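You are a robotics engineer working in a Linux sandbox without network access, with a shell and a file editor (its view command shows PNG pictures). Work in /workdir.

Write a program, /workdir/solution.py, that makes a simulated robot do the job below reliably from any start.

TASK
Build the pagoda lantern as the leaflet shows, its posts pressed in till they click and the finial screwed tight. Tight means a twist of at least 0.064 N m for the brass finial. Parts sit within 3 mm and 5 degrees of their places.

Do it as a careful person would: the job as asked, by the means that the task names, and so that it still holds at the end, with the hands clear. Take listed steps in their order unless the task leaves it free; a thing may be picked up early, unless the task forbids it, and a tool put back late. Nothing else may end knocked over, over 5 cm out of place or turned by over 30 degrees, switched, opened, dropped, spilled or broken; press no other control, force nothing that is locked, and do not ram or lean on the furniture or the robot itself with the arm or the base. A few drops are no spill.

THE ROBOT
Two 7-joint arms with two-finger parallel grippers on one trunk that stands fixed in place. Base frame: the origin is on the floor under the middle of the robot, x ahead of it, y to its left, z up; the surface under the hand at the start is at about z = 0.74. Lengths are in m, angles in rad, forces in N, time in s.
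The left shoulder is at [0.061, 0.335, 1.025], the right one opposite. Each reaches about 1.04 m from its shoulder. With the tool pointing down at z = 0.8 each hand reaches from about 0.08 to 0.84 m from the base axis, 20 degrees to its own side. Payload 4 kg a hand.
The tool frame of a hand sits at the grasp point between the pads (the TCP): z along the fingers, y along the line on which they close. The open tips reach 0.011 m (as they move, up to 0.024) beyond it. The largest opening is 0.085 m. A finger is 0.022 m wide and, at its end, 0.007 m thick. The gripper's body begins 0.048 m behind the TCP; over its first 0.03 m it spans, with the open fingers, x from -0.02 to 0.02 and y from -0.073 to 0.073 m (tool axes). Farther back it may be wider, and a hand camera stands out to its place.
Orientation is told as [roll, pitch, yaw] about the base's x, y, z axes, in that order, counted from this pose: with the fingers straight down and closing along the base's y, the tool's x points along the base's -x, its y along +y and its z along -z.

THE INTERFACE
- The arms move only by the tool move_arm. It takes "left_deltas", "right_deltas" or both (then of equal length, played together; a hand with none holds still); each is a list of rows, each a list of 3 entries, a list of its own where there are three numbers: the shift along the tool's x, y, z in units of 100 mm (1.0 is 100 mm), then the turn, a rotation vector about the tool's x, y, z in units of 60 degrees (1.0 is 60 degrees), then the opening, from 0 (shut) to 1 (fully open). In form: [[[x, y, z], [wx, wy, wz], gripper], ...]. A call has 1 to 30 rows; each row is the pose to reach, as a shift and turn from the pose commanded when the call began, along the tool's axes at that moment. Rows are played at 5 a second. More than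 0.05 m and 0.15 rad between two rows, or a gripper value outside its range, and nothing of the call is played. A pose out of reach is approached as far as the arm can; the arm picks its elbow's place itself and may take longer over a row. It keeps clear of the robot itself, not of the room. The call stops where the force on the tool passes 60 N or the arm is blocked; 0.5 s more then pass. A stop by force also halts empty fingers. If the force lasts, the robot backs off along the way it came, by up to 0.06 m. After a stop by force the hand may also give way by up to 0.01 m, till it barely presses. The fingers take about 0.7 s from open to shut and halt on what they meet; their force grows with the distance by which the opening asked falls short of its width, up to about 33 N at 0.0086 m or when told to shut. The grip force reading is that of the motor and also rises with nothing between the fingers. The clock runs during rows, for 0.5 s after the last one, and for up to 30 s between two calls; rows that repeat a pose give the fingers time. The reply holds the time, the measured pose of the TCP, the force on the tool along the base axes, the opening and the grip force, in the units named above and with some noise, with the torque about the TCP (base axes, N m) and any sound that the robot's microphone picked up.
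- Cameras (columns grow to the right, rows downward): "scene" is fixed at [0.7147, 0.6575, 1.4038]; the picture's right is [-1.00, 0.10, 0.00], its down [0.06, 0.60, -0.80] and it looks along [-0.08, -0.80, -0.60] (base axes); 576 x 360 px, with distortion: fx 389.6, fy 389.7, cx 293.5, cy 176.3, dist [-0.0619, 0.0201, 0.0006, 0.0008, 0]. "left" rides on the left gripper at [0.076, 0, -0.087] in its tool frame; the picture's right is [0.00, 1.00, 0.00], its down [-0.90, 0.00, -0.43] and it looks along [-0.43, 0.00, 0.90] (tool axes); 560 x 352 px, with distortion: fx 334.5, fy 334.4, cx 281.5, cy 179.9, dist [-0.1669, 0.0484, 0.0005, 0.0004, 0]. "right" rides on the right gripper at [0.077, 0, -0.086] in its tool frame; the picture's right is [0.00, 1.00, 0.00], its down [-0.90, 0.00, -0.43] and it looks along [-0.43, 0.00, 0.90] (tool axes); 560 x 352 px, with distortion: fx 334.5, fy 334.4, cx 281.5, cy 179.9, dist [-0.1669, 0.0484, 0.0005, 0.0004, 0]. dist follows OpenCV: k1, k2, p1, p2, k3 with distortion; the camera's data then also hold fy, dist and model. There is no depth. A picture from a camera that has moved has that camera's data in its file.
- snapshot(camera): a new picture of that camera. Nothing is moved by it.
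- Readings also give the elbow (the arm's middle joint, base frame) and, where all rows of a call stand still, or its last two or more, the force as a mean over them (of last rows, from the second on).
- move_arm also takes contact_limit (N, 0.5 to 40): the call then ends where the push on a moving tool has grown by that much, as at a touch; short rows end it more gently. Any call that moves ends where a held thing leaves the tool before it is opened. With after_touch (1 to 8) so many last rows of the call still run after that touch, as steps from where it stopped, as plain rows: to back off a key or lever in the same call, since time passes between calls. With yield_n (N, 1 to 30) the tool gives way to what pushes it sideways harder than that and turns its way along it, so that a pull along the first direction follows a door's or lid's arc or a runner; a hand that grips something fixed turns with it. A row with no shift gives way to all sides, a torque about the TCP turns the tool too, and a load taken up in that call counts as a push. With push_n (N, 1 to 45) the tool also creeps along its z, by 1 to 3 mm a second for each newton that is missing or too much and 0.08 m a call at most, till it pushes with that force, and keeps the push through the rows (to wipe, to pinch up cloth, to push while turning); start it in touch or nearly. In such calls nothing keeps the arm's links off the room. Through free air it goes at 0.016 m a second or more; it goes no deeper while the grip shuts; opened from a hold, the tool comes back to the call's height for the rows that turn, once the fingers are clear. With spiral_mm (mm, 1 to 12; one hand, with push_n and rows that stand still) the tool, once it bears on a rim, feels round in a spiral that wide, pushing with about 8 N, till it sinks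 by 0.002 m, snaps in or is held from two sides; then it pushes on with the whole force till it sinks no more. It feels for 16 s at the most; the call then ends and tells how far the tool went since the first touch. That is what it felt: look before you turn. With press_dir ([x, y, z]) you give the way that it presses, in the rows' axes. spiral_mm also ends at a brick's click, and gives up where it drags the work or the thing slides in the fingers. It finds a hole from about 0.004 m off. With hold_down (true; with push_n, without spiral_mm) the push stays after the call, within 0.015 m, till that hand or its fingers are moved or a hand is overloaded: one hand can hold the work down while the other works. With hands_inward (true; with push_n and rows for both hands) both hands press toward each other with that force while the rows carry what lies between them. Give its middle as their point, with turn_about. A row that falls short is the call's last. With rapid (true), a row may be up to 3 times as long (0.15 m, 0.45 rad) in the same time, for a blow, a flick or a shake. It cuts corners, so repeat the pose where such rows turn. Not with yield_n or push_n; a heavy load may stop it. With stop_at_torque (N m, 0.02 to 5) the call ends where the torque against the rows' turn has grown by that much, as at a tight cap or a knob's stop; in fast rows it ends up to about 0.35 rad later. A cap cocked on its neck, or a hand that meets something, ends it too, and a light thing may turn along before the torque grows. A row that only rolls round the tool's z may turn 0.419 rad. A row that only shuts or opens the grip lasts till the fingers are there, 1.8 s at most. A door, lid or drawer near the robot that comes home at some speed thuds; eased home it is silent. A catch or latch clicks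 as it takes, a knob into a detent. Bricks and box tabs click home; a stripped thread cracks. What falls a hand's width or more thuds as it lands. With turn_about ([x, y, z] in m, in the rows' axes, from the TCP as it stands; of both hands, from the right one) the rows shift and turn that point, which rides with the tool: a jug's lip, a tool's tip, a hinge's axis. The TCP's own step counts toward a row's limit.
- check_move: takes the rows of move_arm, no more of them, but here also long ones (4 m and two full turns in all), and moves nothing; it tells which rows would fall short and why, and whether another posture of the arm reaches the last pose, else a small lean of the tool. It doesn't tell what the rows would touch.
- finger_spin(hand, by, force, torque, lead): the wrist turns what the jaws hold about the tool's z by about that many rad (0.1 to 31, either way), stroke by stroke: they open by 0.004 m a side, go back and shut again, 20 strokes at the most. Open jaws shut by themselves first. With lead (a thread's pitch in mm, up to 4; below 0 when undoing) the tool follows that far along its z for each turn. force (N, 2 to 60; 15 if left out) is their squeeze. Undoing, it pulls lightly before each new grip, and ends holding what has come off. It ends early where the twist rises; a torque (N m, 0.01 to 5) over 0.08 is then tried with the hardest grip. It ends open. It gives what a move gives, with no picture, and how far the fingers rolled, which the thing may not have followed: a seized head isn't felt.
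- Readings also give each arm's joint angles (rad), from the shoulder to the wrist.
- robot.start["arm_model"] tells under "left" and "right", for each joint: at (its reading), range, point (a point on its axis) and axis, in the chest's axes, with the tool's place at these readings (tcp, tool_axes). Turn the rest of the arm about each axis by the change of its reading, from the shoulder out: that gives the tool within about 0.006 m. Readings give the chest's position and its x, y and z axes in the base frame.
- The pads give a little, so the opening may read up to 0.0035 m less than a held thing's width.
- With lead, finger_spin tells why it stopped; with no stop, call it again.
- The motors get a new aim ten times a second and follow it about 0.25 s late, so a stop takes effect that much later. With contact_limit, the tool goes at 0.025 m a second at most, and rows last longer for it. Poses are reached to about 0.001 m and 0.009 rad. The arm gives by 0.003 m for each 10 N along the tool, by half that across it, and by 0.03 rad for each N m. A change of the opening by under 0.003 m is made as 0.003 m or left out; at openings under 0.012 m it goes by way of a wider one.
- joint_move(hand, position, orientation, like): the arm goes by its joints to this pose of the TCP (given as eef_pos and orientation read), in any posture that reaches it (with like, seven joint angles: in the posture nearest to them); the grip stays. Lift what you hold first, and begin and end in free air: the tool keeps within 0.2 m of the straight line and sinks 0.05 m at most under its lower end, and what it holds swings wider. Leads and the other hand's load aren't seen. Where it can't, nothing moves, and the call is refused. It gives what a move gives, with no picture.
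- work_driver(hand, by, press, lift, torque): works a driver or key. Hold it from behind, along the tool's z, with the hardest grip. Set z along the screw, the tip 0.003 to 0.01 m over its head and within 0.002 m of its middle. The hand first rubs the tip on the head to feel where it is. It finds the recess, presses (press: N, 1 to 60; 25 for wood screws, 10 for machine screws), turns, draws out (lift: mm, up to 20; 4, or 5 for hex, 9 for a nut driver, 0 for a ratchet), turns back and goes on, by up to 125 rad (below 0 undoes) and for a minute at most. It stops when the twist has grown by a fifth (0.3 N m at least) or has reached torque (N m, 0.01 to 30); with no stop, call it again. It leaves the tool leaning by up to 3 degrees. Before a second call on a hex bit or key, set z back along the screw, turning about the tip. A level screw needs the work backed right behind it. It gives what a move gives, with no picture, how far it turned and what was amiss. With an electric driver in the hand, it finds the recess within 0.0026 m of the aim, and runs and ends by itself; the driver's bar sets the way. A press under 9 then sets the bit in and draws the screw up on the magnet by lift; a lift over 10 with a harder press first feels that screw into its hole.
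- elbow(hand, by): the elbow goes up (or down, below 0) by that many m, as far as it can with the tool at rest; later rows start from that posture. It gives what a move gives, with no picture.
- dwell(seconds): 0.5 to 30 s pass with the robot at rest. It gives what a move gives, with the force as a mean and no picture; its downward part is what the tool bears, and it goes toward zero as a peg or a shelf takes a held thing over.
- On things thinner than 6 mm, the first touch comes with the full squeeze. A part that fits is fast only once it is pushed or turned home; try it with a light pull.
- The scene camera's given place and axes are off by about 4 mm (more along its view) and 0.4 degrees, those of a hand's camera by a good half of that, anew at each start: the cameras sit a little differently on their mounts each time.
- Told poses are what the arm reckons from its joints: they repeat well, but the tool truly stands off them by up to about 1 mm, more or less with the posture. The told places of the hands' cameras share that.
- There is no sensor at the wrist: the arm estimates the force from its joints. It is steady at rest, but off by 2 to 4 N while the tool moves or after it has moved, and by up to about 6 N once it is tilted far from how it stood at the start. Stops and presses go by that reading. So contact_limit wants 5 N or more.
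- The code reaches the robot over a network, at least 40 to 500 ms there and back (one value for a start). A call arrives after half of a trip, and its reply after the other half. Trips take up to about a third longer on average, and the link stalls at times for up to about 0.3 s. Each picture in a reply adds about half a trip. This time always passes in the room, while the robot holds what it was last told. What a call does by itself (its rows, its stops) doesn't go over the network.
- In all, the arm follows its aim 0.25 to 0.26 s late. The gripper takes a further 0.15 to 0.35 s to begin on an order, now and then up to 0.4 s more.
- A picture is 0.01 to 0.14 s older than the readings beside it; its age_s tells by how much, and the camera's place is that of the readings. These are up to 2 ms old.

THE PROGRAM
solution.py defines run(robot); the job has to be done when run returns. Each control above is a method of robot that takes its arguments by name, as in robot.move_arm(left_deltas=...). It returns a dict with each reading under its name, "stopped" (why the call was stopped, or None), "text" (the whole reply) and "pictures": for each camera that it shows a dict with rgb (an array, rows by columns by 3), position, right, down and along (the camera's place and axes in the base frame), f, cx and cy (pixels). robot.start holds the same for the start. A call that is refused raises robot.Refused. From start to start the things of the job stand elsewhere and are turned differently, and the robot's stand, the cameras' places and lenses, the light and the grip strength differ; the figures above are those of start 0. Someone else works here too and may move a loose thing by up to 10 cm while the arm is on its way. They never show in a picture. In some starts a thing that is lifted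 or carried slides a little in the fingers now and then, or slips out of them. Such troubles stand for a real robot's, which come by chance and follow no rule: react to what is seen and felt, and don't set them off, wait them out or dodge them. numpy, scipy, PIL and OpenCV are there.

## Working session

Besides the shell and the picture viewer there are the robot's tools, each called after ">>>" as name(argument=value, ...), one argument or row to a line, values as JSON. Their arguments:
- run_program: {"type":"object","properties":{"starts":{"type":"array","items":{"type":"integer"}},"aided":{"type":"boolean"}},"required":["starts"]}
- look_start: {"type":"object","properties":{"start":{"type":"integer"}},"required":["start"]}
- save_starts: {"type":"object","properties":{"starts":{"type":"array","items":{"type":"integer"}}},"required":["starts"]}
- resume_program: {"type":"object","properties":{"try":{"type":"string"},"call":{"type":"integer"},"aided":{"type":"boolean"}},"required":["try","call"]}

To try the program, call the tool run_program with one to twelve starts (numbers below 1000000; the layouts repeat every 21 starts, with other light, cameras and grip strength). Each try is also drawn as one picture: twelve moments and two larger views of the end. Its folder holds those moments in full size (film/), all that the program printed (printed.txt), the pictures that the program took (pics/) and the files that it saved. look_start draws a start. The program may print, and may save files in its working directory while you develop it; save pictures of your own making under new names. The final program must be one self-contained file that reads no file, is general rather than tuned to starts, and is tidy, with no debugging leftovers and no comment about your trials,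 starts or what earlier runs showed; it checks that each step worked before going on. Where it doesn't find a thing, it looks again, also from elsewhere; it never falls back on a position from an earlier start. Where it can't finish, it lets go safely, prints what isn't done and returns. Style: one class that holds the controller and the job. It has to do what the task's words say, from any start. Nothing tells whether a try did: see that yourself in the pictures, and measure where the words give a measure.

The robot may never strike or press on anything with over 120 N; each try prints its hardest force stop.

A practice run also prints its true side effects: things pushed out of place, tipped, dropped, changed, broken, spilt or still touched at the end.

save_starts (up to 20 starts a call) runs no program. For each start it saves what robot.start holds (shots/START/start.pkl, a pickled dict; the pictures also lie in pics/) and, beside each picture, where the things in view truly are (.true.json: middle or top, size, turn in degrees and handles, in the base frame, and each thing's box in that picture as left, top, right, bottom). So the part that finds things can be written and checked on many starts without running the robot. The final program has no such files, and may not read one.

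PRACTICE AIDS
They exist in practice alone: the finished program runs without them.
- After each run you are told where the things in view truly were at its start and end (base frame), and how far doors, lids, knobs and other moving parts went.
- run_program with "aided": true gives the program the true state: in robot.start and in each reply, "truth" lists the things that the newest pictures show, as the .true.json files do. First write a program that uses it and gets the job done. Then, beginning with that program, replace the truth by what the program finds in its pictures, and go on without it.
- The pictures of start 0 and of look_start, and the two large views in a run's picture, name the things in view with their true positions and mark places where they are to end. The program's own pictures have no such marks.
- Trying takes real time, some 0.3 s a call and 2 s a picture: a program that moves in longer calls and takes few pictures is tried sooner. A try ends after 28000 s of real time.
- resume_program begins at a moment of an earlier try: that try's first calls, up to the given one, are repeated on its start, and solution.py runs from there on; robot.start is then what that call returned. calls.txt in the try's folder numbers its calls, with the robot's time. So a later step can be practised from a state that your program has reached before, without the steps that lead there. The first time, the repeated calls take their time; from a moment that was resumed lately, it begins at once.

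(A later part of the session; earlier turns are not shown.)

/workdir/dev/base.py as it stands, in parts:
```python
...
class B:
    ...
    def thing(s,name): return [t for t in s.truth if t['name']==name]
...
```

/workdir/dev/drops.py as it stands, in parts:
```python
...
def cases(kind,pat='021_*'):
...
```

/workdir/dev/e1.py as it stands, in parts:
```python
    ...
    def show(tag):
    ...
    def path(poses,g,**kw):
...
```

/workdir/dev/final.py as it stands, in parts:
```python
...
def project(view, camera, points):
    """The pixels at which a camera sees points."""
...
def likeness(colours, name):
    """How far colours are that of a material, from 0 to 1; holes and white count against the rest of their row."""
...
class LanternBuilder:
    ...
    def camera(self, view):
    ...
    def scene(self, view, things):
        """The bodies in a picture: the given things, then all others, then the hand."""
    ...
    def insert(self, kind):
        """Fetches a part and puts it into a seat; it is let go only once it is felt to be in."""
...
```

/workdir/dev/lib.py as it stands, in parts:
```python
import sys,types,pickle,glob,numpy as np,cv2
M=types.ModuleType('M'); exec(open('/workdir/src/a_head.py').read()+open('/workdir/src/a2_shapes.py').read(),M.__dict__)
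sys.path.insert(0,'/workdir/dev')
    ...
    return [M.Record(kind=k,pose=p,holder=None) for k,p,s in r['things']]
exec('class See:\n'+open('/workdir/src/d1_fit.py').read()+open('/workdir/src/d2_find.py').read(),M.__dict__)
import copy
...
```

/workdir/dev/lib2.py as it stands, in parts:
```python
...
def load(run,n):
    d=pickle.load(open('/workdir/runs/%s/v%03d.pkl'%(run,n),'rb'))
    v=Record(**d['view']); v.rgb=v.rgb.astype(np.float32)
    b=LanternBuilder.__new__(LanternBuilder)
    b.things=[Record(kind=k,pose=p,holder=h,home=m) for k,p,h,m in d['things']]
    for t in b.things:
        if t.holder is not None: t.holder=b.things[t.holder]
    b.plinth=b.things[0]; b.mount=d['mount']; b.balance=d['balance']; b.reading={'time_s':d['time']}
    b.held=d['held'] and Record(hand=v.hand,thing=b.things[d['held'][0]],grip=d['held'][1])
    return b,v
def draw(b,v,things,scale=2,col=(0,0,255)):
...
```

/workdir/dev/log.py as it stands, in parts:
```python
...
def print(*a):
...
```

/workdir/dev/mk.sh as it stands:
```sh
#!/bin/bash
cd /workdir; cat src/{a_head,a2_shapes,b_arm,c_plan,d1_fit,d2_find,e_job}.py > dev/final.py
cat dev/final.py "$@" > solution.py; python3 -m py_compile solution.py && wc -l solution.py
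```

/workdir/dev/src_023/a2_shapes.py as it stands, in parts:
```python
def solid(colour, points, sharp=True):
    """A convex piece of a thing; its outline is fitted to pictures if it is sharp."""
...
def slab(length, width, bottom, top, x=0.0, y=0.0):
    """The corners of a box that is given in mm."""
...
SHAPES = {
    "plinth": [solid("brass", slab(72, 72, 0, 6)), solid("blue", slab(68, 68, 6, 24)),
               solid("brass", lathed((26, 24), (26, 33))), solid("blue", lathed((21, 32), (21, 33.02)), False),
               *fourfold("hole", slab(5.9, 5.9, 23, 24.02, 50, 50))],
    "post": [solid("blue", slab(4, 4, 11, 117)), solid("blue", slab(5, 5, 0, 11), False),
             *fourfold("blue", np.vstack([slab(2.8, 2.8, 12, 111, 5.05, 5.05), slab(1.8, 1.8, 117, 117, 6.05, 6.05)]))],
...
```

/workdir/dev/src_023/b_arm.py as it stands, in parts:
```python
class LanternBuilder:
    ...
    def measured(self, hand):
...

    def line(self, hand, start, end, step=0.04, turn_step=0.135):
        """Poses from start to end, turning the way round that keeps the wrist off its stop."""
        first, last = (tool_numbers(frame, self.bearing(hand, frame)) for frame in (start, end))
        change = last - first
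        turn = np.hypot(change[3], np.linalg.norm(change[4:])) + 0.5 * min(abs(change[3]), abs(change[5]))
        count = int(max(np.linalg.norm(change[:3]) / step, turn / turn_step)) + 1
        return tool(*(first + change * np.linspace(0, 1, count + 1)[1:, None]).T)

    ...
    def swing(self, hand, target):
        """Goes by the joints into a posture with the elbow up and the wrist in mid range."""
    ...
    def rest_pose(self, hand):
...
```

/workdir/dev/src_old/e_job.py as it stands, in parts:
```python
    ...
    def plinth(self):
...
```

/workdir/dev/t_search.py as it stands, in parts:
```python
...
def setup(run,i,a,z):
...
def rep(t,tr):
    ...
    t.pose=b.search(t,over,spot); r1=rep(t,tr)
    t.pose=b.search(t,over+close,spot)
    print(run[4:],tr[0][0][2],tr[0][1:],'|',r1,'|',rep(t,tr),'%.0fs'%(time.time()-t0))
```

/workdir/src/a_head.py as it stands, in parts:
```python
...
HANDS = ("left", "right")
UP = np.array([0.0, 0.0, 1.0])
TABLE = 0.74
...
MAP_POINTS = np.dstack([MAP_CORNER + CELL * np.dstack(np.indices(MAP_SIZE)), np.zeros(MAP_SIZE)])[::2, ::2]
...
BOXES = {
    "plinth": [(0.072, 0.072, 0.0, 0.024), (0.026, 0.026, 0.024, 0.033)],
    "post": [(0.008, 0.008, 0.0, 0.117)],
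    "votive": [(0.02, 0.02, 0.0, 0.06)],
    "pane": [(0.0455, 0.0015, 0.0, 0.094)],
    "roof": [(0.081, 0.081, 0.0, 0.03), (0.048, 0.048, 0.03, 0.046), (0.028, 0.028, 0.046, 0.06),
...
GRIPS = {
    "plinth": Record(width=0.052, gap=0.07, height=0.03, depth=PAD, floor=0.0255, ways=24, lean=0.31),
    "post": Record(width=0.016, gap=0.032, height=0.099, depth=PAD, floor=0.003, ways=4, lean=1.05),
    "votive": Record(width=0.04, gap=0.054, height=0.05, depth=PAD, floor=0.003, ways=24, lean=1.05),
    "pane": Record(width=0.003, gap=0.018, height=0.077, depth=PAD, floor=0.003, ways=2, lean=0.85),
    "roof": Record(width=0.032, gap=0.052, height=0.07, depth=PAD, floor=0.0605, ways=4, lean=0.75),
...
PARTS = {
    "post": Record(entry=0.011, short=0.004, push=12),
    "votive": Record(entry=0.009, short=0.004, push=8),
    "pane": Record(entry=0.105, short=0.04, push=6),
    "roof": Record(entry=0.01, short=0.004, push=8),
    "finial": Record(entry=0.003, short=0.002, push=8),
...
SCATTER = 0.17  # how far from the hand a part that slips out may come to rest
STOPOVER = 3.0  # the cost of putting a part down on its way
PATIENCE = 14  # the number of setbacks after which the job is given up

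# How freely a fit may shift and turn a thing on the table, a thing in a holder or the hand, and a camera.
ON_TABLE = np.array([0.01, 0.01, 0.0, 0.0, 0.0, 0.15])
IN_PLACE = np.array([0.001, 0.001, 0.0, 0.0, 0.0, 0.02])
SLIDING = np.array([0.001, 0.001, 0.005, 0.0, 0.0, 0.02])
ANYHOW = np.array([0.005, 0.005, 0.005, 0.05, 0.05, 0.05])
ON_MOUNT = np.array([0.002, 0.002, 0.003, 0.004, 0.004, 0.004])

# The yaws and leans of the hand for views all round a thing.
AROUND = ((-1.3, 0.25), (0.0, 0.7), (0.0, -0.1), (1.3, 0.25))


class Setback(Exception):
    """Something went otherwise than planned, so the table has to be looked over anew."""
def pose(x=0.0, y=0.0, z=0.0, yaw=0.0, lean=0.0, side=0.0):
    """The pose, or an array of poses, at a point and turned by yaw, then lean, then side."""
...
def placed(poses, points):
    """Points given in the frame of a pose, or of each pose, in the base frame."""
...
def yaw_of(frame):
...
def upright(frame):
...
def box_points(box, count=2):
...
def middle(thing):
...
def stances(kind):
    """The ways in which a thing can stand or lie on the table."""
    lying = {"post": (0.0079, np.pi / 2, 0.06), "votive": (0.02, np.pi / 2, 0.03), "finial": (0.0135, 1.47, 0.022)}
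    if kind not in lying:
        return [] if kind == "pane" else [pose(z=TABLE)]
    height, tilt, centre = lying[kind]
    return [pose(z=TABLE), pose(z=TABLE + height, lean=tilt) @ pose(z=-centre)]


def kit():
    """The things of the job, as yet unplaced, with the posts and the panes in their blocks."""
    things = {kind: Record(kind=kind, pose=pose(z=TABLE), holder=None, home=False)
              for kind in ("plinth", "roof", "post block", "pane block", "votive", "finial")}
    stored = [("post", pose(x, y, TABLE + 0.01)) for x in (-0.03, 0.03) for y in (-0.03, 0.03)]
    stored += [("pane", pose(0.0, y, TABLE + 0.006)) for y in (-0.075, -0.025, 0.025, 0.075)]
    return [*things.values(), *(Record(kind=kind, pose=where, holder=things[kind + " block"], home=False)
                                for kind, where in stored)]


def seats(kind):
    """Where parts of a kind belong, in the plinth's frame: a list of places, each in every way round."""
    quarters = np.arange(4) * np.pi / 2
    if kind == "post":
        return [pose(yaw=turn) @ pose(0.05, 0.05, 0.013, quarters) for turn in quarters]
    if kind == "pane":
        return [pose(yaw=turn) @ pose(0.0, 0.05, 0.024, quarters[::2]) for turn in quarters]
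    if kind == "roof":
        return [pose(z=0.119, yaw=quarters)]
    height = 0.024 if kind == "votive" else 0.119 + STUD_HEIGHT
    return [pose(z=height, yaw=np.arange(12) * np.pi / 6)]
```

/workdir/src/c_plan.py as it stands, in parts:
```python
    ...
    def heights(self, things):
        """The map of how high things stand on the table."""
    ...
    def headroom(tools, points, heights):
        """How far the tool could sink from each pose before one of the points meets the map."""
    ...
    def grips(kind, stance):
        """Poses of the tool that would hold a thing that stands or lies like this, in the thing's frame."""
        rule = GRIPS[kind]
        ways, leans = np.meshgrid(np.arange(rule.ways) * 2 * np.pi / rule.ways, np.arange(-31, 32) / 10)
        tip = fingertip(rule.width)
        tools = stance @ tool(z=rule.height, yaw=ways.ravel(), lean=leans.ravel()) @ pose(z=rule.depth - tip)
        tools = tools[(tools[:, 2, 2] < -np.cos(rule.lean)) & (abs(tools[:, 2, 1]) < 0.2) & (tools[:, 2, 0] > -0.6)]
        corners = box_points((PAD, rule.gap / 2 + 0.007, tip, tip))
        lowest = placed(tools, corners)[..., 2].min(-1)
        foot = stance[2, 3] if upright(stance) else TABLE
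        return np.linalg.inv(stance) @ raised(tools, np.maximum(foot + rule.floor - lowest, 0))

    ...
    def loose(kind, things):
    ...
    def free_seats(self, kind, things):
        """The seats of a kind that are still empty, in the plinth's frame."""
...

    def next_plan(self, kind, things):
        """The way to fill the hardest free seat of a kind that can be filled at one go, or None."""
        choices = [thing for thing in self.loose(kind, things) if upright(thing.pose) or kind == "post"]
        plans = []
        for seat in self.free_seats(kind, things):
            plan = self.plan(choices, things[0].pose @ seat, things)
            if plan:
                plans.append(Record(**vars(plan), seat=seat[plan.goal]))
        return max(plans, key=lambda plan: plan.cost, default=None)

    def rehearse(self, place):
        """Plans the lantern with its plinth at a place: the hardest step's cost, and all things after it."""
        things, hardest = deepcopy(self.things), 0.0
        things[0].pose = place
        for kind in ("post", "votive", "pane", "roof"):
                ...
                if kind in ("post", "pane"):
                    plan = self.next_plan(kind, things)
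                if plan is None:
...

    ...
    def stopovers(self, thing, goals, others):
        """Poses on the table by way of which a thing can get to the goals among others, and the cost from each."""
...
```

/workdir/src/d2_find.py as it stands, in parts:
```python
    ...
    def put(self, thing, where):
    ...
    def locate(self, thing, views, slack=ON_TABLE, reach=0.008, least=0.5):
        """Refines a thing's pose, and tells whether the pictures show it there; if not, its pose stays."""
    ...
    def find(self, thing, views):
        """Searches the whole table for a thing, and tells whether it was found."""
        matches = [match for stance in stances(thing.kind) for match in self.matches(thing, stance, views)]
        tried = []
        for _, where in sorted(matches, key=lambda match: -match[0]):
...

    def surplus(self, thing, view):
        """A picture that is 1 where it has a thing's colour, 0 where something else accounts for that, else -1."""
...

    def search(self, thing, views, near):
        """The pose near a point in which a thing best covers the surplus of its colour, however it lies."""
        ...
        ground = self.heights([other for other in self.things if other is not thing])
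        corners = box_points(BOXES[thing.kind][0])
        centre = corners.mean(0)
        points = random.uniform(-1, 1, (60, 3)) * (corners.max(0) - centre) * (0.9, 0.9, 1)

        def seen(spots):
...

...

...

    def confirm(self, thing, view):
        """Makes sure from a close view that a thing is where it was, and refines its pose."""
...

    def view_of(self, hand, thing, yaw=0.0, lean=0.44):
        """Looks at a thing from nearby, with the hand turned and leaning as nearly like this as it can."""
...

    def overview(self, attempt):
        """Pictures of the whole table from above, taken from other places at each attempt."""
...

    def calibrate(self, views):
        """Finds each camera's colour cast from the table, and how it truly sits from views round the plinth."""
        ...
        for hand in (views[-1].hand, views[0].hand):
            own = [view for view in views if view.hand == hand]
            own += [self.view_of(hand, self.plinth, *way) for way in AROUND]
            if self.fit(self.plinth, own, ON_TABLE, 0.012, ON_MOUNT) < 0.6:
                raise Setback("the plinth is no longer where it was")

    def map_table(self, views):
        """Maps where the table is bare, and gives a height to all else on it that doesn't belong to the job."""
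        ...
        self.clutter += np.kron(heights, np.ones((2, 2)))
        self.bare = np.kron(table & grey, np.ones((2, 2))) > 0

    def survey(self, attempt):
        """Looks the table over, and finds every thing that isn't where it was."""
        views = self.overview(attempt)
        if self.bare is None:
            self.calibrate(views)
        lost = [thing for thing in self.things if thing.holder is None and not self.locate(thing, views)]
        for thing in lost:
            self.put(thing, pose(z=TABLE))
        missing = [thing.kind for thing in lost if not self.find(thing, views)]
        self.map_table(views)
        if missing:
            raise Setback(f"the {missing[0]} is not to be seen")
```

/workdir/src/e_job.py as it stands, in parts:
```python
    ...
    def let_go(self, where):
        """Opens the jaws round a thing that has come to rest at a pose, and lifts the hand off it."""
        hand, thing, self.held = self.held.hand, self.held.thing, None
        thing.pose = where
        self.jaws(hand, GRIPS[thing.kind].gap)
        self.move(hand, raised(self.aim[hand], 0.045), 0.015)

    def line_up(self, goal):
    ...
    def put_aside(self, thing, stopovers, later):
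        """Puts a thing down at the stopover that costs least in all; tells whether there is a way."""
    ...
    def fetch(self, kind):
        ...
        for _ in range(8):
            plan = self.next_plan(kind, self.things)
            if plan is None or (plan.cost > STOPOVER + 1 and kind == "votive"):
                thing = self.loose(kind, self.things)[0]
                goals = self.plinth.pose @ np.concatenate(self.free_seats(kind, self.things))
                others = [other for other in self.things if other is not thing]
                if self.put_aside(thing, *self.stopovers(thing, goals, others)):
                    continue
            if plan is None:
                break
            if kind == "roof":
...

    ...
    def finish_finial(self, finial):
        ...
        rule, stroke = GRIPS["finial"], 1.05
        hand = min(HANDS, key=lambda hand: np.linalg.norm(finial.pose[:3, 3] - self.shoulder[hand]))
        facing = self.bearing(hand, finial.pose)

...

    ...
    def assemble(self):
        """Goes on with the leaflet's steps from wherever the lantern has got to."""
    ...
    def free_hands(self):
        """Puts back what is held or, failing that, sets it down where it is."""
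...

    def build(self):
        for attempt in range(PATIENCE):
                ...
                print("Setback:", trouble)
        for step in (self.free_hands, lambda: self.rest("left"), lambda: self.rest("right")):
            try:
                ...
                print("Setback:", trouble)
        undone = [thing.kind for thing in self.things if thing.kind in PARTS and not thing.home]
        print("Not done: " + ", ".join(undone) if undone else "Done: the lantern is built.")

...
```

```bash
cd /workdir; python3 - <<'E'
p='src/d2_find.py'; s=open(p).read()
s=s.replace('''        corners = box_points(BOXES[thing.kind][0])
        centre = corners.mean(0)
        points = random.uniform(-1, 1, (60, 3)) * (corners.max(0) - centre) * (0.9, 0.9, 1)
''','''        body = solid("", np.vstack([piece.points for piece in SHAPES[thing.kind]]))
        points = random.uniform(body.points.min(0), body.points.max(0), (500, 3))
        points = points[(points @ body.planes[:, :3].T + body.planes[:, 3]).max(1) < 0][:100]
        centre = points.mean(0)
        points -= centre
''')
s=s.replace('''    def confirm(self''','''    def pin_down(self, thing, views):
        """Fits a thing that is roughly placed, either end up, and tells whether the pictures show it there."""
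        centre, fits = pose(z=np.mean(BOXES[thing.kind][0][2:])), []
        for turn in pose(yaw=[0.0, 0.5, 1.0], lean=[[0.0], [np.pi]]).reshape(-1, 4, 4):
            fits.append(Record(pose=thing.pose @ centre @ turn @ np.linalg.inv(centre)))
        for fit in fits:
            thing.pose = fit.pose
            fit.share, fit.pose = self.fit(thing, views, ANYHOW, 0.01), thing.pose
        self.fits = fits
        best = max(fits, key=lambda fit: fit.share)
        thing.pose = best.pose
        return best.share > 0.5

    def confirm(self''')
open(p,'w').write(s)
p='src/a2_shapes.py'; s=open(p).read()
s=s.replace('solid("blue", slab(5, 5, 0, 11), False)','solid("blue", slab(5, 5, 0, 11))')
open(p,'w').write(s)
p='dev/t_search.py'; s=open(p).read()
s=s.replace("t.pose=b.search(t,over+close,spot)","b.pin_down(t,close+over); r1+=' '+str([int(f.share*100) for f in b.fits])")
s=s.replace("rep(t,tr),'%.0fs'","rep(t,tr),'yaw %.0f'%np.degrees(yaw_of(t.pose)),'%.0fs'")
open(p,'w').write(s)
E
dev/mk.sh >/dev/null; (python3 dev/t_search.py post; python3 dev/t_search.py votive) & python3 dev/t_search.py roof > /tmp/v.txt; wait; cat /tmp/v.txt
```

```text
start14 0.821 (0, -93.0) | [ 1.  2. -1.] tilt   3 az  107 [36, 93, 93, 37, 72, 73] | [ 1.  0. -1.] tilt   0 az  173 yaw -93 7s
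start15 0.799 (0, -88.0) | [-0.  2. -4.] tilt   2 az  120 [81, 38, 81, 68, 40, 69] | [-0.  0. -2.] tilt   0 az  143 yaw -178 8s
start16 0.772 (90, 166.0) | [-2. -0.  5.] tilt  93 az   16 [88, 63, 88, 65, 52, 68] | [-0. -0. -2.] tilt  89 az   17 yaw -23 9s
start17 0.772 (90, -145.0) | [-2.  0. -0.] tilt  90 az  -53 [42, 69, 70, 62, 88, 89] | [-1.  1. -0.] tilt  90 az  125 yaw 22 9s
start18 0.812 (0, -84.0) | [ 1. -4.  7.] tilt   6 az  106 [91, 92, 38, 46, 72, 46] | [ 1.  0. -1.] tilt   0 az  -60 yaw -175 6s
start19 0.748 (90, 27.0) | [-1.  2.  2.] tilt  91 az  -63 [62, 61, 72, 79, 78, 90] | [ 1. -0. -2.] tilt  90 az  117 yaw 20 9s
start21 0.748 (90, 53.0) | [ 0. -0.  2.] tilt  91 az   67 [97, 53, 80, 77, 49, 66] | [-0.  0.  0.] tilt  90 az   67 yaw -23 9s
start22 0.772 (90, -11.0) | [2. 3. 1.] tilt  89 az -103 [66, 66, 59, 84, 82, 70] | [-1.  1.  2.] tilt  89 az   80 yaw -48 10s
start23 0.808 (0, -106.0) | [ 2. -4.  9.] tilt   3 az  121 [88, 88, 88, 79, 79, 79] | [ 0. -1.  1.] tilt   0 az  114 yaw 164 6s
start25 0.748 (90, -149.0) | [-2.  1.  3.] tilt  94 az  -59 [75, 56, 75, 93, 66, 92] | [-1. -0.  2.] tilt  90 az  122 yaw -148 9s
start26 0.799 (1, -83.0) | [-1.  2. -4.] tilt   2 az  -61 [82, 83, 40, 71, 71, 28] | [-0.  0. -0.] tilt   1 az   18 yaw -84 6s
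start27 0.748 (90, -121.0) | [2. 2. 3.] tilt  92 az -131 [49, 76, 77, 95, 94, 95] | [1. 0. 1.] tilt  90 az   50 yaw 140 9s
start14 0.77 (0, 175.0) | [ 1. -2.  1.] tilt 138 az -144 [80, 81, 80, 81, 68, 81] | [ 1. -0. -3.] tilt 179 az   36 yaw 69 4s
start15 0.76 (90, 137.0) | [-2. -1.  1.] tilt 102 az -136 [83, 83, 82, 77, 77, 77] | [-1.  1. -2.] tilt  90 az -133 yaw 137 4s
start16 0.789 (102, 122.0) | [0. 0. 0.] tilt  96 az -161 [88, 87, 88, 93, 93, 93] | [ 0. -0. -0.] tilt  77 az   21 yaw 104 5s
start17 0.794 (0, -143.0) | [-1. -0.  9.] tilt   6 az  -45 [77, 78, 78, 78, 78, 79] | [-1.  1. -2.] tilt 179 az   -6 yaw -91 5s
start18 0.77 (0, 88.0) | [1. 3. 1.] tilt 162 az -147 [76, 76, 75, 75, 75, 75] | [-0.  1. -2.] tilt 179 az   29 yaw -89 4s
start19 0.794 (0, 91.0) | [-3.  1.  8.] tilt  10 az  -13 [72, 74, 73, 73, 74, 72] | [-3.  0. -0.] tilt 173 az -176 yaw 140 4s
start21 0.77 (0, 158.0) | [ 2. -1.  1.] tilt 164 az  172 [78, 78, 78, 77, 78, 78] | [-0.  0. -2.] tilt 179 az   34 yaw -127 5s
start22 0.77 (0, 47.0) | [ 1. -4.  0.] tilt 162 az  122 [75, 74, 74, 74, 75, 74] | [ 0. -0.  1.] tilt   2 az -171 yaw -48 4s
start23 0.77 (0, 70.0) | [2. 1. 1.] tilt 159 az -130 [77, 78, 77, 79, 76, 79] | [ 0. -1. -0.] tilt   1 az -120 yaw 45 5s
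start25 0.77 (0, -26.0) | [-1.  0.  0.] tilt  14 az   58 [71, 70, 71, 70, 70, 70] | [-1. -0.  1.] tilt   1 az   41 yaw 7 5s
start26 0.76 (90, -5.0) | [-0. -1. -0.] tilt  96 az  -94 [71, 71, 71, 71, 73, 71] | [-1.  0. -0.] tilt  91 az   85 yaw 178 5s
start27 0.77 (0, -12.0) | [-0.  1.  1.] tilt  26 az   51 [77, 77, 77, 77, 76, 77] | [1. 0. 0.] tilt   1 az -106 yaw 47 4s
start14 0.784 (0, -91.0) | [-3. -2.  3.] tilt   6 az  -25 [89, 4, 4, 29, 6, 0] | [ 1. -1. -0.] tilt   0 az  -28 yaw 89 10s
start15 0.784 (0, -84.0) | [-9.  2. -3.] tilt   3 az   81 [89, 12, 3, 13, 8, 0] | [-0. -1. -1.] tilt   0 az    9 yaw 96 8s
start16 0.784 (0, -70.0) | [-2.  5.  5.] tilt  10 az   21 [84, 0, 2, 22, 5, 3] | [-0. -1. -0.] tilt   0 az  -31 yaw 110 7s
start17 0.784 (0, -85.0) | [-1. -4.  6.] tilt   9 az -105 [87, 1, 2, 29, 22, 3] | [-0.  1.  1.] tilt   0 az  104 yaw 95 7s
start18 0.79 (5, -95.0) | [-8. 10. 11.] tilt  15 az  109 [92, 1, 2, 35, 0, 0] | [ 0.  0. -1.] tilt   5 az   -6 yaw 85 7s
start19 0.784 (0, -95.0) | [-3.  3.  7.] tilt   8 az  122 [90, 2, 1, 40, 2, 0] | [ 0. -0.  1.] tilt   0 az   97 yaw 85 8s
start21 0.797 (12, -86.0) | [ 3. -3.  3.] tilt  18 az  -92 [89, 4, 2, 27, 10, 1] | [-0. -0. -1.] tilt  12 az  -86 yaw 94 8s
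start22 0.784 (0, -103.0) | [-16.   1.  12.] tilt  15 az  179 [90, 2, 2, 9, 0, 0] | [-1.  1.  1.] tilt   0 az   26 yaw 167 7s
start23 0.79 (5, -84.0) | [-7.  5.  5.] tilt  12 az  115 [91, 4, 2, 46, 0, 10] | [ 0. -1. -0.] tilt   5 az    7 yaw 96 7s
start25 0.799 (11, -93.0) | [ -0.   3. -23.] tilt 150 az   44 [29, 1, 15, 12, 2, 3] | [ -2.   7. -32.] tilt 153 az   44 yaw -93 7s
start26 0.784 (0, -80.0) | [-8.  9.  9.] tilt  10 az  135 [88, 3, 1, 31, 0, 5] | [-0.  0.  0.] tilt   0 az   16 yaw 100 7s
start27 0.784 (0, -87.0) | [0. 5. 7.] tilt   8 az  135 [92, 2, 3, 38, 0, 16] | [1. 1. 0.] tilt   0 az -118 yaw 93 7s
```

```bash
cd /workdir; cat > /tmp/s.py <<'E'
import sys; sys.path.insert(0,'/workdir/dev')
from t_search import *
rows=[]
for run,i,a,z,spot,tr in cases('votive'):
    if tr[0][1]>45 or run.endswith('14'):
        b,t,close,over=setup(run,i,a,z); ims=[]
        for v in close+over:
            p=project(v,b.camera(v),np.array([tr[0][0]]))[0]
            if (p>20).all() and p[0]<540 and p[1]<300:
                r=int(0.045*334/np.linalg.norm(v.told[:3,3]-tr[0][0]))
                ims.append(cv2.resize(cv2.getRectSubPix(v.rgb[...,::-1].astype(np.uint8),(2*r,2*r),tuple(p)),(170,170),interpolation=cv2.INTER_CUBIC))
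        ims=(ims+[ims[0]*0]*9)[:9]; rows.append(np.hstack(ims))
cv2.imwrite('/workdir/view/s.png',np.vstack(rows))
E
python3 /tmp/s.py; grep -h -A12 '"pink votive"' shots/0/pics/*scene.true.json | head -30 | tr -d '\n ' | cut -c1-400
```

```text
{"time_s":0.0,"things":[{"name":"lanternplinth","centre":[0.663,-0.011,0.756],"size":[0.144,0.144,0.033],"yaw":-179.0,"tilt":0,"foot_top_z":[0.74,0.773],"box":[257,202,323,255]},{"name":"fretworkpane","centre":[0.623,0.248,0.793],"size":[0.091,0.003,0.094],"yaw":0.0,"tilt":0,"foot_top_z":[0.746,0.84],"box":[297,288,349,320]},{"name":"fretworkpane","centre":[0.623,0.198,0.793],"size":[0.091,0.003,0
```

View /workdir/view/s.png

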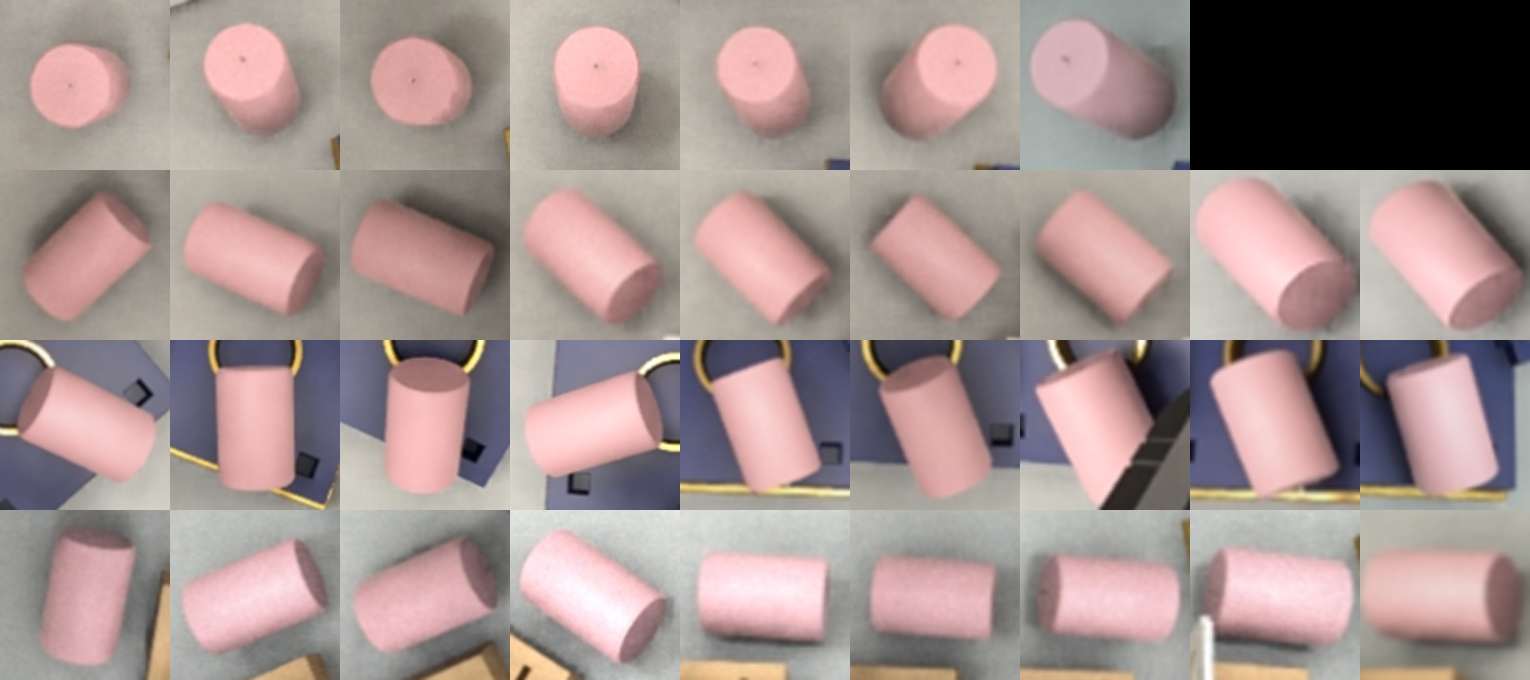

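```bash
cd /workdir; python3 - <<'E'
p='src/d2_find.py'; s=open(p).read()
# move the fallen-part code into its own section
a=s.index("    def surplus("); b=s.index("    def confirm(")
s=s[:a]+s[b:]
a=s.index("    def survey(")
s=s[:a]+'''    def survey(self, attempt):
        """Looks the table over, and finds every thing that isn't where it was."""
        views, missing = self.overview(attempt), []
        if self.bare is None:
            self.calibrate(views)
        for in_block, slack in ((False, ON_TABLE), (True, IN_PLACE)):
            lost = [thing for thing in self.things if thing.holder is not self.plinth
                    and bool(thing.holder) == in_block and not self.locate(thing, views, slack)]
            for thing in lost:
                thing.holder = None
                self.put(thing, pose(z=TABLE))
            missing += [thing.kind for thing in lost if not (self.recover(thing, views) or self.find(thing, views))]
        if self.bare is None or not missing:
            self.map_table(views)
        if missing:
            raise Setback(f"the {missing[0]} is not to be seen")
'''
s=s.replace("self.bare = np.kron(table & grey, np.ones((2, 2))) > 0","self.bare = np.kron(table, np.ones((2, 2))) > 0")
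s=s.replace('''        matches = [match for stance in stances(thing.kind) for match in self.matches(thing, stance, views)]
''','''        if thing.kind in ("post", "pane"):
            return False
        matches = [match for stance in stances(thing.kind) for match in self.matches(thing, stance, views)]
''')
s=s.replace('"""Searches the whole table for a thing, and tells whether it was found."""','"""Searches the whole table for a thing that is broad enough to stand out; tells whether it was found."""')
s=s.replace('''    def overview(''','''    def views_round(self, hand, thing):
        return [self.view_of(hand, thing, *way) for way in ((-1.3, 0.25), (0.0, 0.7), (0.0, -0.1), (1.3, 0.25))]

    def overview(''')
s=s.replace('''            own = [view for view in views if view.hand == hand]
            own += [self.view_of(hand, self.plinth, *way) for way in AROUND]
''','''            own = [view for view in views if view.hand == hand] + self.views_round(hand, self.plinth)
''')
open(p,'w').write(s)

open('src/d3_fallen.py','w').write('''
    # ---------------------------------------------------------------- finding a part that has fallen

    def surplus(self, thing, view):
        """A picture that is 1 where it has a thing's colour, 0 where something else accounts for that, else -1."""
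        colour = SHAPES[thing.kind][0].colour
        covered = {name: np.zeros(view.rgb.shape[:2], np.uint8) for name in (colour, "hand")}
        for frame, solids in self.scene(view, [thing])[1:]:
            for piece in solids:
                if piece.colour in covered:
                    pixels = project(view, self.camera(view), placed(frame, piece.points)).round().astype(np.int32)
                    cv2.fillConvexPoly(covered[piece.colour], cv2.convexHull(pixels), 1)
        picture = 2 * likeness(view.rgb * self.balance[view.hand], colour) - 1
        picture = np.minimum(picture, ~binary_dilation(covered[colour], iterations=2))
        return np.where(covered["hand"], 0, picture).astype(np.float32)

    def search(self, thing, views):
        """The resting pose, near where a thing was last held, in which it best covers the surplus of its colour."""
        pictures, random = [self.surplus(thing, view) for view in views], np.random.default_rng(0)
        ground = self.heights([other for other in self.things if other is not thing])
        body = solid("", np.vstack([piece.points for piece in SHAPES[thing.kind]]))
        points = random.uniform(body.points.min(0), body.points.max(0), (500, 3))
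        points = points[(points @ body.planes[:, :3].T + body.planes[:, 3]).max(1) < 0][:100]
        centre = points.mean(0)
        points -= centre

        def seen(spots):
            for view, picture in zip(views, pictures):
                pixels = project(view, self.camera(view), spots).astype(np.float32)
                yield cv2.remap(picture, pixels, None, cv2.INTER_LINEAR), pixels - pixels.mean(1, keepdims=True)

        def scores(poses):
            cover = sum(values.mean(1) * np.sqrt(abs(np.linalg.det(pixels.transpose(0, 2, 1) @ pixels)))
                        for values, pixels in seen(placed(poses, points)))
            return cover * (1 - 20 * np.minimum(abs(self.headroom(poses, points, ground)), 0.02))

        floor = MAP_POINTS[np.linalg.norm(MAP_POINTS[..., :2] - thing.last_held, axis=-1) < SCATTER]
        spots = floor + (TABLE + np.arange(1, 28)[:, None, None] * 0.008) * UP
        seeds = spots.reshape(-1, 3)[np.argsort(-sum(values for values, _ in seen(spots)), axis=None)[:200]]
        yaw, roll = random.uniform(0, 2 * np.pi, (2, 6000))
        lean = np.clip(random.uniform(-1, 2, 6000), 0, 1) * np.pi / 2
        poses = pose(*random.choice(seeds, 6000).T, yaw, lean) @ pose(*random.choice(points, 6000).T, roll)
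        sizes = np.outer(np.linspace(0, 1, 20), np.repeat([0.01, 0.25], 3))
        for spread in np.geomspace(1, 0.05, 12):
            best = poses[np.argsort(-scores(poses))[:100]]
            steps = spread * sizes * random.normal(size=(100, 20, 6))
            poses = (best[:, None] @ pose(*np.moveaxis(steps, -1, 0))).reshape(-1, 4, 4)
        return best[0] @ pose(*-centre)

    def pin_down(self, thing, views):
        """Fits a roughly placed thing either end up, and tells the share of its outline that the pictures show.

        The votive's ends look alike; its top is taken to point up, or away from where it fell.
        """
        away, fits = middle(thing) - (*thing.last_held, TABLE - 0.05), []
        ends = sorted([thing.pose, thing.pose @ pose(z=BOXES[thing.kind][0][3], lean=np.pi)],
                      key=lambda end: -end[:3, 2] @ away)
        for end in ends[:1 if thing.kind == "votive" else 2]:
            for roll in (0.0, 0.5, 1.0):
                thing.pose = end @ pose(yaw=roll)
                fits.append((self.fit(thing, views, ANYHOW, 0.01), thing.pose))
        share, best = max(fits, key=lambda fit: fit[0])
        if upright(best):
            thing.pose = pose(*best[:3, 3], yaw_of(best))
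            if not self.locate(thing, views, SLIDING, least=share - 0.05):
                thing.pose = best
        else:
            thing.pose = pose(*best[:3, 3], np.arctan2(-best[1, 2], -best[0, 2]), np.arccos(best[2, 2]))
        return share

    def recover(self, thing, views):
        """Looks for a part round where it was last held, however it lies, and tells whether it was found."""
        if thing.last_held is None or thing.kind in ("plinth", "pane"):
            return False
        thing.pose = self.search(thing, views)
        if self.pin_down(thing, views) > 0.4:
            close = self.views_round(self.nearest_hand(thing), thing)
            if self.pin_down(thing, views + close) > 0.6:
                return True
        thing.pose = pose(z=TABLE)
        return False
''')

p='src/a_head.py'; s=open(p).read()
s=s.replace('''# The yaws and leans of the hand for views all round a thing.
AROUND = ((-1.3, 0.25), (0.0, 0.7), (0.0, -0.1), (1.3, 0.25))

''','').replace('0.004, 0.004, 0.004])\n\nclass','0.004, 0.004, 0.004])\n\n\nclass')
s=s.replace('''    if kind not in lying:
        return [] if kind == "pane" else [pose(z=TABLE)]''','''    if kind not in lying:
        return [pose(z=TABLE)]''')
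a=s.index("def kit():"); b=s.index("def seats(")
s=s[:a]+'''def kit():
    """The things of the job, as yet unplaced, with the posts and the panes in their blocks."""
    def thing(kind, x=0.0, y=0.0, z=0.0, holder=None):
        return Record(kind=kind, pose=pose(x, y, TABLE + z), holder=holder, home=False, short=0.0, last_held=None)

    posts, panes = thing("post block"), thing("pane block")
    return [thing("plinth"), thing("roof"), posts, panes, thing("votive"), thing("finial"),
            *(thing("post", x, y, 0.01, posts) for x in (-0.03, 0.03) for y in (-0.03, 0.03)),
            *(thing("pane", 0.0, y, 0.006, panes) for y in (-0.075, -0.025, 0.025, 0.075))]


'''+s[b:]
s=s.replace("PATIENCE = 14  # the number of setbacks after which the job is given up","PATIENCE = 7  # the number of setbacks over one part after which the job is given up")
s=s.replace("# How freely a fit may shift and turn a thing on the table, a thing in a holder or the hand, and a camera.","# How freely a fit may shift and turn a thing on the table, in a holder, in the hand or fallen, and a camera.")
open(p,'w').write(s)

p='src/b_arm.py'; s=open(p).read()
s=s.replace('''        held = self.held
        if held and self.reading[held.hand + "_opening"] < 0.35 * GRIPS[held.thing.kind].width:
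            held.thing.pose, self.held = held.origin, None
            raise Setback(f"the {held.thing.kind} slipped out of the fingers")
''','''        """Makes sure that a held thing is still there; one that isn't is first looked for where it came from."""
        held = self.held
        if held and self.reading[held.hand + "_opening"] < 0.35 * GRIPS[held.thing.kind].width:
            held.thing.last_held = self.measured(held.hand)[:2, 3]
            held.thing.pose, held.thing.holder, self.held = held.origin, held.holder, None
            raise Setback(f"the {held.thing.kind} slipped out of the fingers")
''')
s=s.replace('''    def line(self''','''    def nearest_hand(self, thing):
        return min(HANDS, key=lambda hand: np.linalg.norm(thing.pose[:3, 3] - self.shoulder[hand]))

    def line(self''')
open(p,'w').write(s)

p='src/c_plan.py'; s=open(p).read()
s=s.replace("foot = stance[2, 3] if upright(stance) else TABLE","foot = stance[2, 3] if upright(stance) else stance[2] @ (0, 0, rule.height, 1) - rule.width / 2")
s=s.replace('''    def next_plan(self, kind, things):
        """The way to fill the hardest free seat of a kind that can be filled at one go, or None."""
        choices = [thing for thing in self.loose(kind, things) if upright(thing.pose) or kind == "post"]
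        plans = []
''','''    def next_plan(self, parts, things):
        """The way to fill the hardest free seat that one of these like parts can fill at one go, or None."""
        kind, plans = parts[0].kind, []
        choices = [part for part in parts if upright(part.pose) or kind == "post"]
''')
s=s.replace("plan = self.next_plan(kind, things)","plan = self.next_plan(self.loose(kind, things), things)")
open(p,'w').write(s)

p='src/e_job.py'; s=open(p).read()
s=s.replace('''        thing.pose = where
        self.jaws''','''        thing.pose, thing.last_held = where, where[:2, 3]
        self.jaws''')
s=s.replace('''            plan = self.next_plan(kind, self.things)
            if plan is None or (plan.cost > STOPOVER + 1 and kind == "votive"):
                thing = self.loose(kind, self.things)[0]
                goals = self.plinth.pose @ np.concatenate(self.free_seats(kind, self.things))
                others = [other for other in self.things if other is not thing]
                if self.put_aside(thing, *self.stopovers(thing, goals, others)):
                    continue
            if plan is None:
''','''            parts = self.loose(kind, self.things)
            strays = [part for part in parts if part.holder is None]
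            plan = self.next_plan(strays or parts, self.things)
            if strays and (plan is None or (plan.cost > STOPOVER + 1 and kind == "votive")):
                goals = self.plinth.pose @ np.concatenate(self.free_seats(kind, self.things))
                others = [other for other in self.things if other is not strays[0]]
                if self.put_aside(strays[0], *self.stopovers(strays[0], goals, others)):
                    continue
            plan = plan or self.next_plan(parts, self.things)
            if plan is None:
''')
s=s.replace('''        hand = min(HANDS, key=lambda hand: np.linalg.norm(finial.pose[:3, 3] - self.shoulder[hand]))
''','''        hand = self.nearest_hand(finial)
''')
a=s.index("    def build(self):"); b=s.index("        for step in (")
s=s[:a]+'''    def undone(self):
        return [thing.kind for thing in self.things if thing.kind in PARTS and not thing.home]

    def build(self):
        """Does the job, looking the table over anew after each setback, and leaves the hands empty and clear."""
        setbacks = []
        while self.undone() and setbacks.count(len(self.undone())) < PATIENCE:
            try:
                if self.bare is None:
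                    for hand in HANDS:
                        self.swing(hand, self.rest_pose(hand))
                self.free_hands()
                self.survey(len(setbacks))
                self.assemble()
            except (Setback, self.robot.Refused) as trouble:
                print("Setback:", trouble)
                setbacks.append(len(self.undone()))
'''+s[b:]
s=s.replace('''        undone = [thing.kind for thing in self.things if thing.kind in PARTS and not thing.home]
        print("Not done: " + ", ".join(undone) if undone else "Done: the lantern is built.")''','''        print("Not done: " + ", ".join(self.undone()) if self.undone() else "Done: the lantern is built.")''')
open(p,'w').write(s)

p='dev/mk.sh'; s=open(p).read(); open(p,'w').write(s.replace("d2_find,","d2_find,d3_fallen,"))
p='dev/lib2.py'; s=open(p).read(); open(p,'w').write(s.replace("holder=h,home=m)","holder=h,home=m,last_held=None,short=0)"))
p='dev/t_search.py'; s=open(p).read()
a=s.index("    t.pose=b.search")
s=s[:a]+'''    t.last_held=spot; t.pose=b.search(t,over); q=b.pin_down(t,over); r1='%.2f '%q+rep(t,tr)
    q=b.pin_down(t,over+close)
    print(run[4:],tr[0][0][2],tr[0][1:],'|',r1,'| %.2f'%q,rep(t,tr),'%.0fs'%(time.time()-t0))
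'''
open(p,'w').write(s)
E
dev/mk.sh >/dev/null; (python3 dev/t_search.py post; python3 dev/t_search.py votive) & python3 dev/t_search.py roof > /tmp/v.txt; wait; cat /tmp/v.txt
```

```text
start14 0.821 (0, -93.0) | 0.91 [ 1. -0. -1.] tilt   0 az    0 | 0.94 [ 1.  0. -1.] tilt   0 az    0 10s
start15 0.799 (0, -88.0) | 0.91 [ 0. -1. -1.] tilt   0 az    0 | 0.82 [-0.  0. -2.] tilt   0 az    0 12s
start16 0.772 (90, 166.0) | 0.88 [-0. -0. -2.] tilt  89 az   17 | 0.89 [-0. -0. -2.] tilt  89 az   17 11s
start17 0.772 (90, -145.0) | 0.90 [-0.  1.  0.] tilt  89 az  125 | 0.90 [-1.  1.  0.] tilt  90 az  125 13s
start18 0.812 (0, -84.0) | 0.96 [ 1.  0. -1.] tilt   0 az    0 | 0.93 [ 1.  0. -1.] tilt   0 az    0 9s
start19 0.748 (90, 27.0) | 0.97 [ 0.  0. -1.] tilt  92 az  116 | 0.90 [ 1. -0. -2.] tilt  90 az  117 12s
start21 0.748 (90, 53.0) | 0.96 [0. 0. 0.] tilt  90 az   67 | 0.97 [-0.  0.  0.] tilt  90 az   67 13s
start22 0.772 (90, -11.0) | 0.80 [1. 0. 0.] tilt  91 az   78 | 0.84 [-1.  1.  2.] tilt  88 az   80 12s
start23 0.808 (0, -106.0) | 0.92 [ 0. -1.  1.] tilt   0 az    0 | 0.88 [ 0. -1.  1.] tilt   0 az    0 9s
start25 0.748 (90, -149.0) | 0.91 [-1.  0.  3.] tilt  90 az  121 | 0.93 [-1. -0.  2.] tilt  90 az  122 13s
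start26 0.799 (1, -83.0) | 0.86 [-1.  0.  0.] tilt   0 az    0 | 0.83 [-0.  0. -0.] tilt   1 az   18 10s
start27 0.748 (90, -121.0) | 0.97 [1. 1. 1.] tilt  90 az   50 | 0.96 [1. 0. 1.] tilt  90 az   50 13s
start14 0.77 (0, 175.0) | 0.22 [-1. -4.  5.] tilt  37 az   54 | 0.83 [ 1. -0. -1.] tilt   0 az    0 4s
start15 0.76 (90, 137.0) | 0.75 [ 0.  1. -2.] tilt  89 az   47 | 0.78 [-1.  1. -1.] tilt  90 az   47 4s
start16 0.789 (102, 122.0) | 0.92 [-0. -0. -1.] tilt 102 az -159 | 0.89 [-1. -1.  0.] tilt 102 az -159 4s
start17 0.794 (0, -143.0) | 0.86 [-0.  1.  1.] tilt   0 az    0 | 0.79 [-1.  1.  0.] tilt   0 az    0 5s
start18 0.77 (0, 88.0) | 0.88 [0. 1. 0.] tilt   0 az    0 | 0.77 [ 0.  1. -0.] tilt   0 az    0 5s
start19 0.794 (0, 91.0) | 0.88 [-1.  1.  2.] tilt   0 az    0 | 0.84 [-0.  0.  1.] tilt   0 az    0 4s
start21 0.77 (0, 158.0) | 0.89 [-0.  0.  1.] tilt nan az    0 | 0.78 [-0.  0.  0.] tilt   0 az    0 5s
start22 0.77 (0, 47.0) | 0.83 [-0.  0.  1.] tilt   0 az    0 | 0.75 [ 0. -0.  1.] tilt   0 az    0 4s
start23 0.77 (0, 70.0) | 0.46 [ 0. -0. -0.] tilt   0 az    0 | 0.79 [ 0. -0. -1.] tilt   0 az    0 4s
start25 0.77 (0, -26.0) | 0.78 [-1. -0.  1.] tilt   0 az    0 | 0.71 [-1. -0.  1.] tilt   0 az    0 4s
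start26 0.76 (90, -5.0) | 0.70 [-1.  0.  0.] tilt  89 az   85 | 0.73 [-1.  0. -0.] tilt  91 az   85 4s
start27 0.77 (0, -12.0) | 0.84 [ 1.  1. -0.] tilt   0 az    0 | 0.77 [ 1.  1. -0.] tilt   0 az    0 4s
start14 0.784 (0, -91.0) | 0.93 [ 0. -1. -0.] tilt   0 az    0 | 0.90 [ 1. -1. -0.] tilt   0 az    0 14s
start15 0.784 (0, -84.0) | 0.91 [-0. -0. -1.] tilt   0 az    0 | 0.90 [-0. -1. -1.] tilt   0 az    0 13s
start16 0.784 (0, -70.0) | 0.86 [ 0. -1. -1.] tilt   0 az    0 | 0.84 [-0. -1.  0.] tilt   0 az    0 11s
start17 0.784 (0, -85.0) | 0.90 [-0.  1.  1.] tilt   0 az    0 | 0.87 [-0.  1.  1.] tilt   0 az    0 11s
start18 0.79 (5, -95.0) | 0.91 [ 0.  0. -1.] tilt   5 az   -5 | 0.93 [ 0.  0. -1.] tilt   5 az   -6 11s
start19 0.784 (0, -95.0) | 0.87 [-1.  0.  1.] tilt nan az    0 | 0.91 [ 0. -0.  1.] tilt   0 az    0 12s
start21 0.797 (12, -86.0) | 0.91 [-0.  0. -1.] tilt  12 az  -88 | 0.90 [-0. -0. -1.] tilt  12 az  -86 12s
start22 0.784 (0, -103.0) | 0.92 [-1.  0.  1.] tilt   0 az    0 | 0.91 [-1.  1.  1.] tilt   0 az    0 11s
start23 0.79 (5, -84.0) | 0.92 [ 0. -1. -0.] tilt   5 az    9 | 0.91 [ 0. -1. -0.] tilt   5 az    7 11s
start25 0.799 (11, -93.0) | 0.92 [-2.  0.  1.] tilt  12 az -109 | 0.89 [-1.  0.  0.] tilt  11 az -108 12s
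start26 0.784 (0, -80.0) | 0.86 [-1.  0.  1.] tilt   0 az    0 | 0.88 [-0.  0.  0.] tilt   0 az    0 11s
start27 0.784 (0, -87.0) | 0.92 [ 1.  1. -0.] tilt   0 az    0 | 0.93 [1. 1. 0.] tilt   0 az    0 13s/workdir/dev/t_search.py:13: RuntimeWarning: invalid value encountered in arccos
  return '%s tilt %3.0f az %4.0f'%(((c-tr[0][0])*1e3).round(0),np.degrees(np.arccos(t.pose[2,2])),np.degrees(np.arctan2(t.pose[1,2],t.pose[0,2])))
/workdir/dev/t_search.py:13: RuntimeWarning: invalid value encountered in arccos
  return '%s tilt %3.0f az %4.0f'%(((c-tr[0][0])*1e3).round(0),np.degrees(np.arccos(t.pose[2,2])),np.degrees(np.arctan2(t.pose[1,2],t.pose[0,2])))
```

```bash
cd /workdir; cat > /tmp/s.py <<'E'
import sys; sys.path.insert(0,'/workdir/dev')
from t_search import *
if sys.argv[1]=='a':
  for d in sorted(glob.glob('/workdir/runs/02[03]_*')):
    run=os.path.basename(d); b,_=load(run,17); b.held=None
    views=[load(run,n)[1] for n in range(1,9)]
    st=pickle.load(open(sorted(glob.glob(d+'/state*.pk'))[0],'rb'))
    for t,x in zip(b.things,st['things']): t.pose=x[1]
    print(run,[int(100*b.fit(t,views,IN_PLACE)) for t in b.things[6:]])
else:
  for kind in ('post','pane'):
    for run,i,a,z,spot,tr in cases(kind):
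        b,t,close,over=setup(run,i,a,z); k=kit(); blk=b.things[2 if kind=='post' else 3]
        t.pose=blk.pose@pose(z=-TABLE)@k[i].pose; t.holder=blk
        print(kind,run,'%.2f'%b.fit(t,over,IN_PLACE),tr[:1])
E
python3 /tmp/s.py a & python3 /tmp/s.py b > /tmp/v.txt; wait; cat /tmp/v.txt
cat > /tmp/s2.py <<'E'
import sys; sys.path.insert(0,'/workdir/dev')
from lib2 import *
for sl in (0.01,0.003,0.001):
    b,v=load('023_start39',77); t=[t for t in b.things if t.kind=='pane' and t.holder is None][0]; p=t.pose
    q=b.fit(t,[v],np.array([sl,sl,0,0,0,sl*15])); print(sl,q,(t.pose-p)[:3,3]*1e3)
cv2.imwrite('/workdir/view/s.png',draw(b,v,[t]))
E
python3 /tmp/s2.py
```

```text
020_start1 [92, 90, 92, 94, 81, 84, 78, 95]
020_start10 [75, 76, 72, 72, 91, 83, 84, 82]
020_start11 [78, 80, 80, 86, 86, 86, 81, 83]
020_start12 [83, 79, 78, 85, 81, 79, 79, 91]
020_start13 [76, 79, 92, 86, 82, 79, 84, 79]
020_start2 [85, 86, 80, 86, 81, 83, 79, 90]
020_start3 [86, 81, 87, 84, 78, 74, 77, 85]
020_start4 [82, 82, 87, 88, 94, 76, 81, 83]
020_start5 [76, 66, 82, 66, 87, 80, 82, 97]
020_start7 [84, 88, 85, 90, 77, 82, 81, 80]
020_start8 [91, 84, 85, 81, 81, 80, 79, 77]
020_start9 [88, 91, 90, 85, 83, 81, 90, 82]
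023_start14 [80, 81, 88, 88, 88, 93, 81, 84]
023_start15 [88, 87, 78, 83, 80, 91, 81, 87]
023_start16 [79, 82, 89, 87, 71, 87, 82, 70]
023_start17 [91, 75, 85, 74, 82, 81, 79, 73]
023_start18 [88, 83, 86, 77, 78, 86, 84, 81]
023_start19 [82, 78, 76, 71, 68, 91, 70, 82]
023_start35 [78, 86, 77, 81, 77, 76, 86, 86]
023_start36 [82, 86, 82, 87, 82, 92, 77, 89]
023_start37 [76, 86, 92, 85, 78, 87, 79, 86]
023_start38 [86, 80, 88, 80, 89, 78, 80, 80]
023_start39 [85, 81, 70, 58, 77, 80, 82, 80]
023_start40 [90, 86, 88, 86, 81, 88, 69, 89]
post 021_start14 0.03 [([0.593, -0.132, 0.821], 0, -93.0)]
post 021_start15 0.07 [([0.605, -0.016, 0.799], 0, -88.0)]
post 021_start16 0.10 [([0.692, -0.122, 0.772], 90, 166.0)]
post 021_start17 0.06 [([0.639, -0.072, 0.772], 90, -145.0)]
post 021_start18 0.10 [([0.657, -0.128, 0.812], 0, -84.0)]
post 021_start19 0.04 [([0.617, 0.083, 0.748], 90, 27.0)]
post 021_start21 0.12 [([0.752, -0.07, 0.748], 90, 53.0)]
post 021_start22 0.05 [([0.658, -0.051, 0.772], 90, -11.0)]
post 021_start23 0.90 [([0.659, -0.228, 0.808], 0, -106.0)]
post 021_start25 0.04 [([0.531, 0.032, 0.748], 90, -149.0)]
post 021_start26 0.05 [([0.663, -0.078, 0.799], 1, -83.0)]
post 021_start27 0.04 [([0.624, 0.002, 0.748], 90, -121.0)]
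pane 021_start14 0.34 [([0.621, 0.299, 0.768], 90, -6.0)]
pane 021_start15 0.43 [([0.63, 0.16, 0.769], 78, -8.0)]
pane 021_start16 0.28 [([0.654, 0.03, 0.767], 90, 2.0)]
pane 021_start17 0.27 [([0.738, 0.027, 0.758], 102, 54.0)]
pane 021_start18 0.09 [([0.358, -0.008, 0.002], 90, 118.0)]
pane 021_start19 0.27 [([-0.704, 0.087, 0.002], 90, 95.0)]
pane 021_start21 0.48 [([0.623, 0.098, 0.802], 15, 0.0)]
pane 021_start22 0.26 [([0.574, 0.189, 0.804], 38, 2.0)]
pane 021_start23 0.10 [([0.017, -0.498, 0.002], 90, 63.0)]
pane 021_start25 0.35 [([0.705, 0.305, 0.755], 73, 7.0)]
pane 021_start26 0.07 [([0.703, 0.024, 0.775], 90, 11.0)]
pane 021_start27 0.42 [([0.616, 0.306, 0.813], 9, 1.0)]
0.01 1.0 [ 5.8632  1.8221 -0.    ]
0.003 1.0 [ 0.6297  0.6578 -0.    ]
0.001 0.9767441860465116 [-0.0148  0.5153 -0.    ]
```

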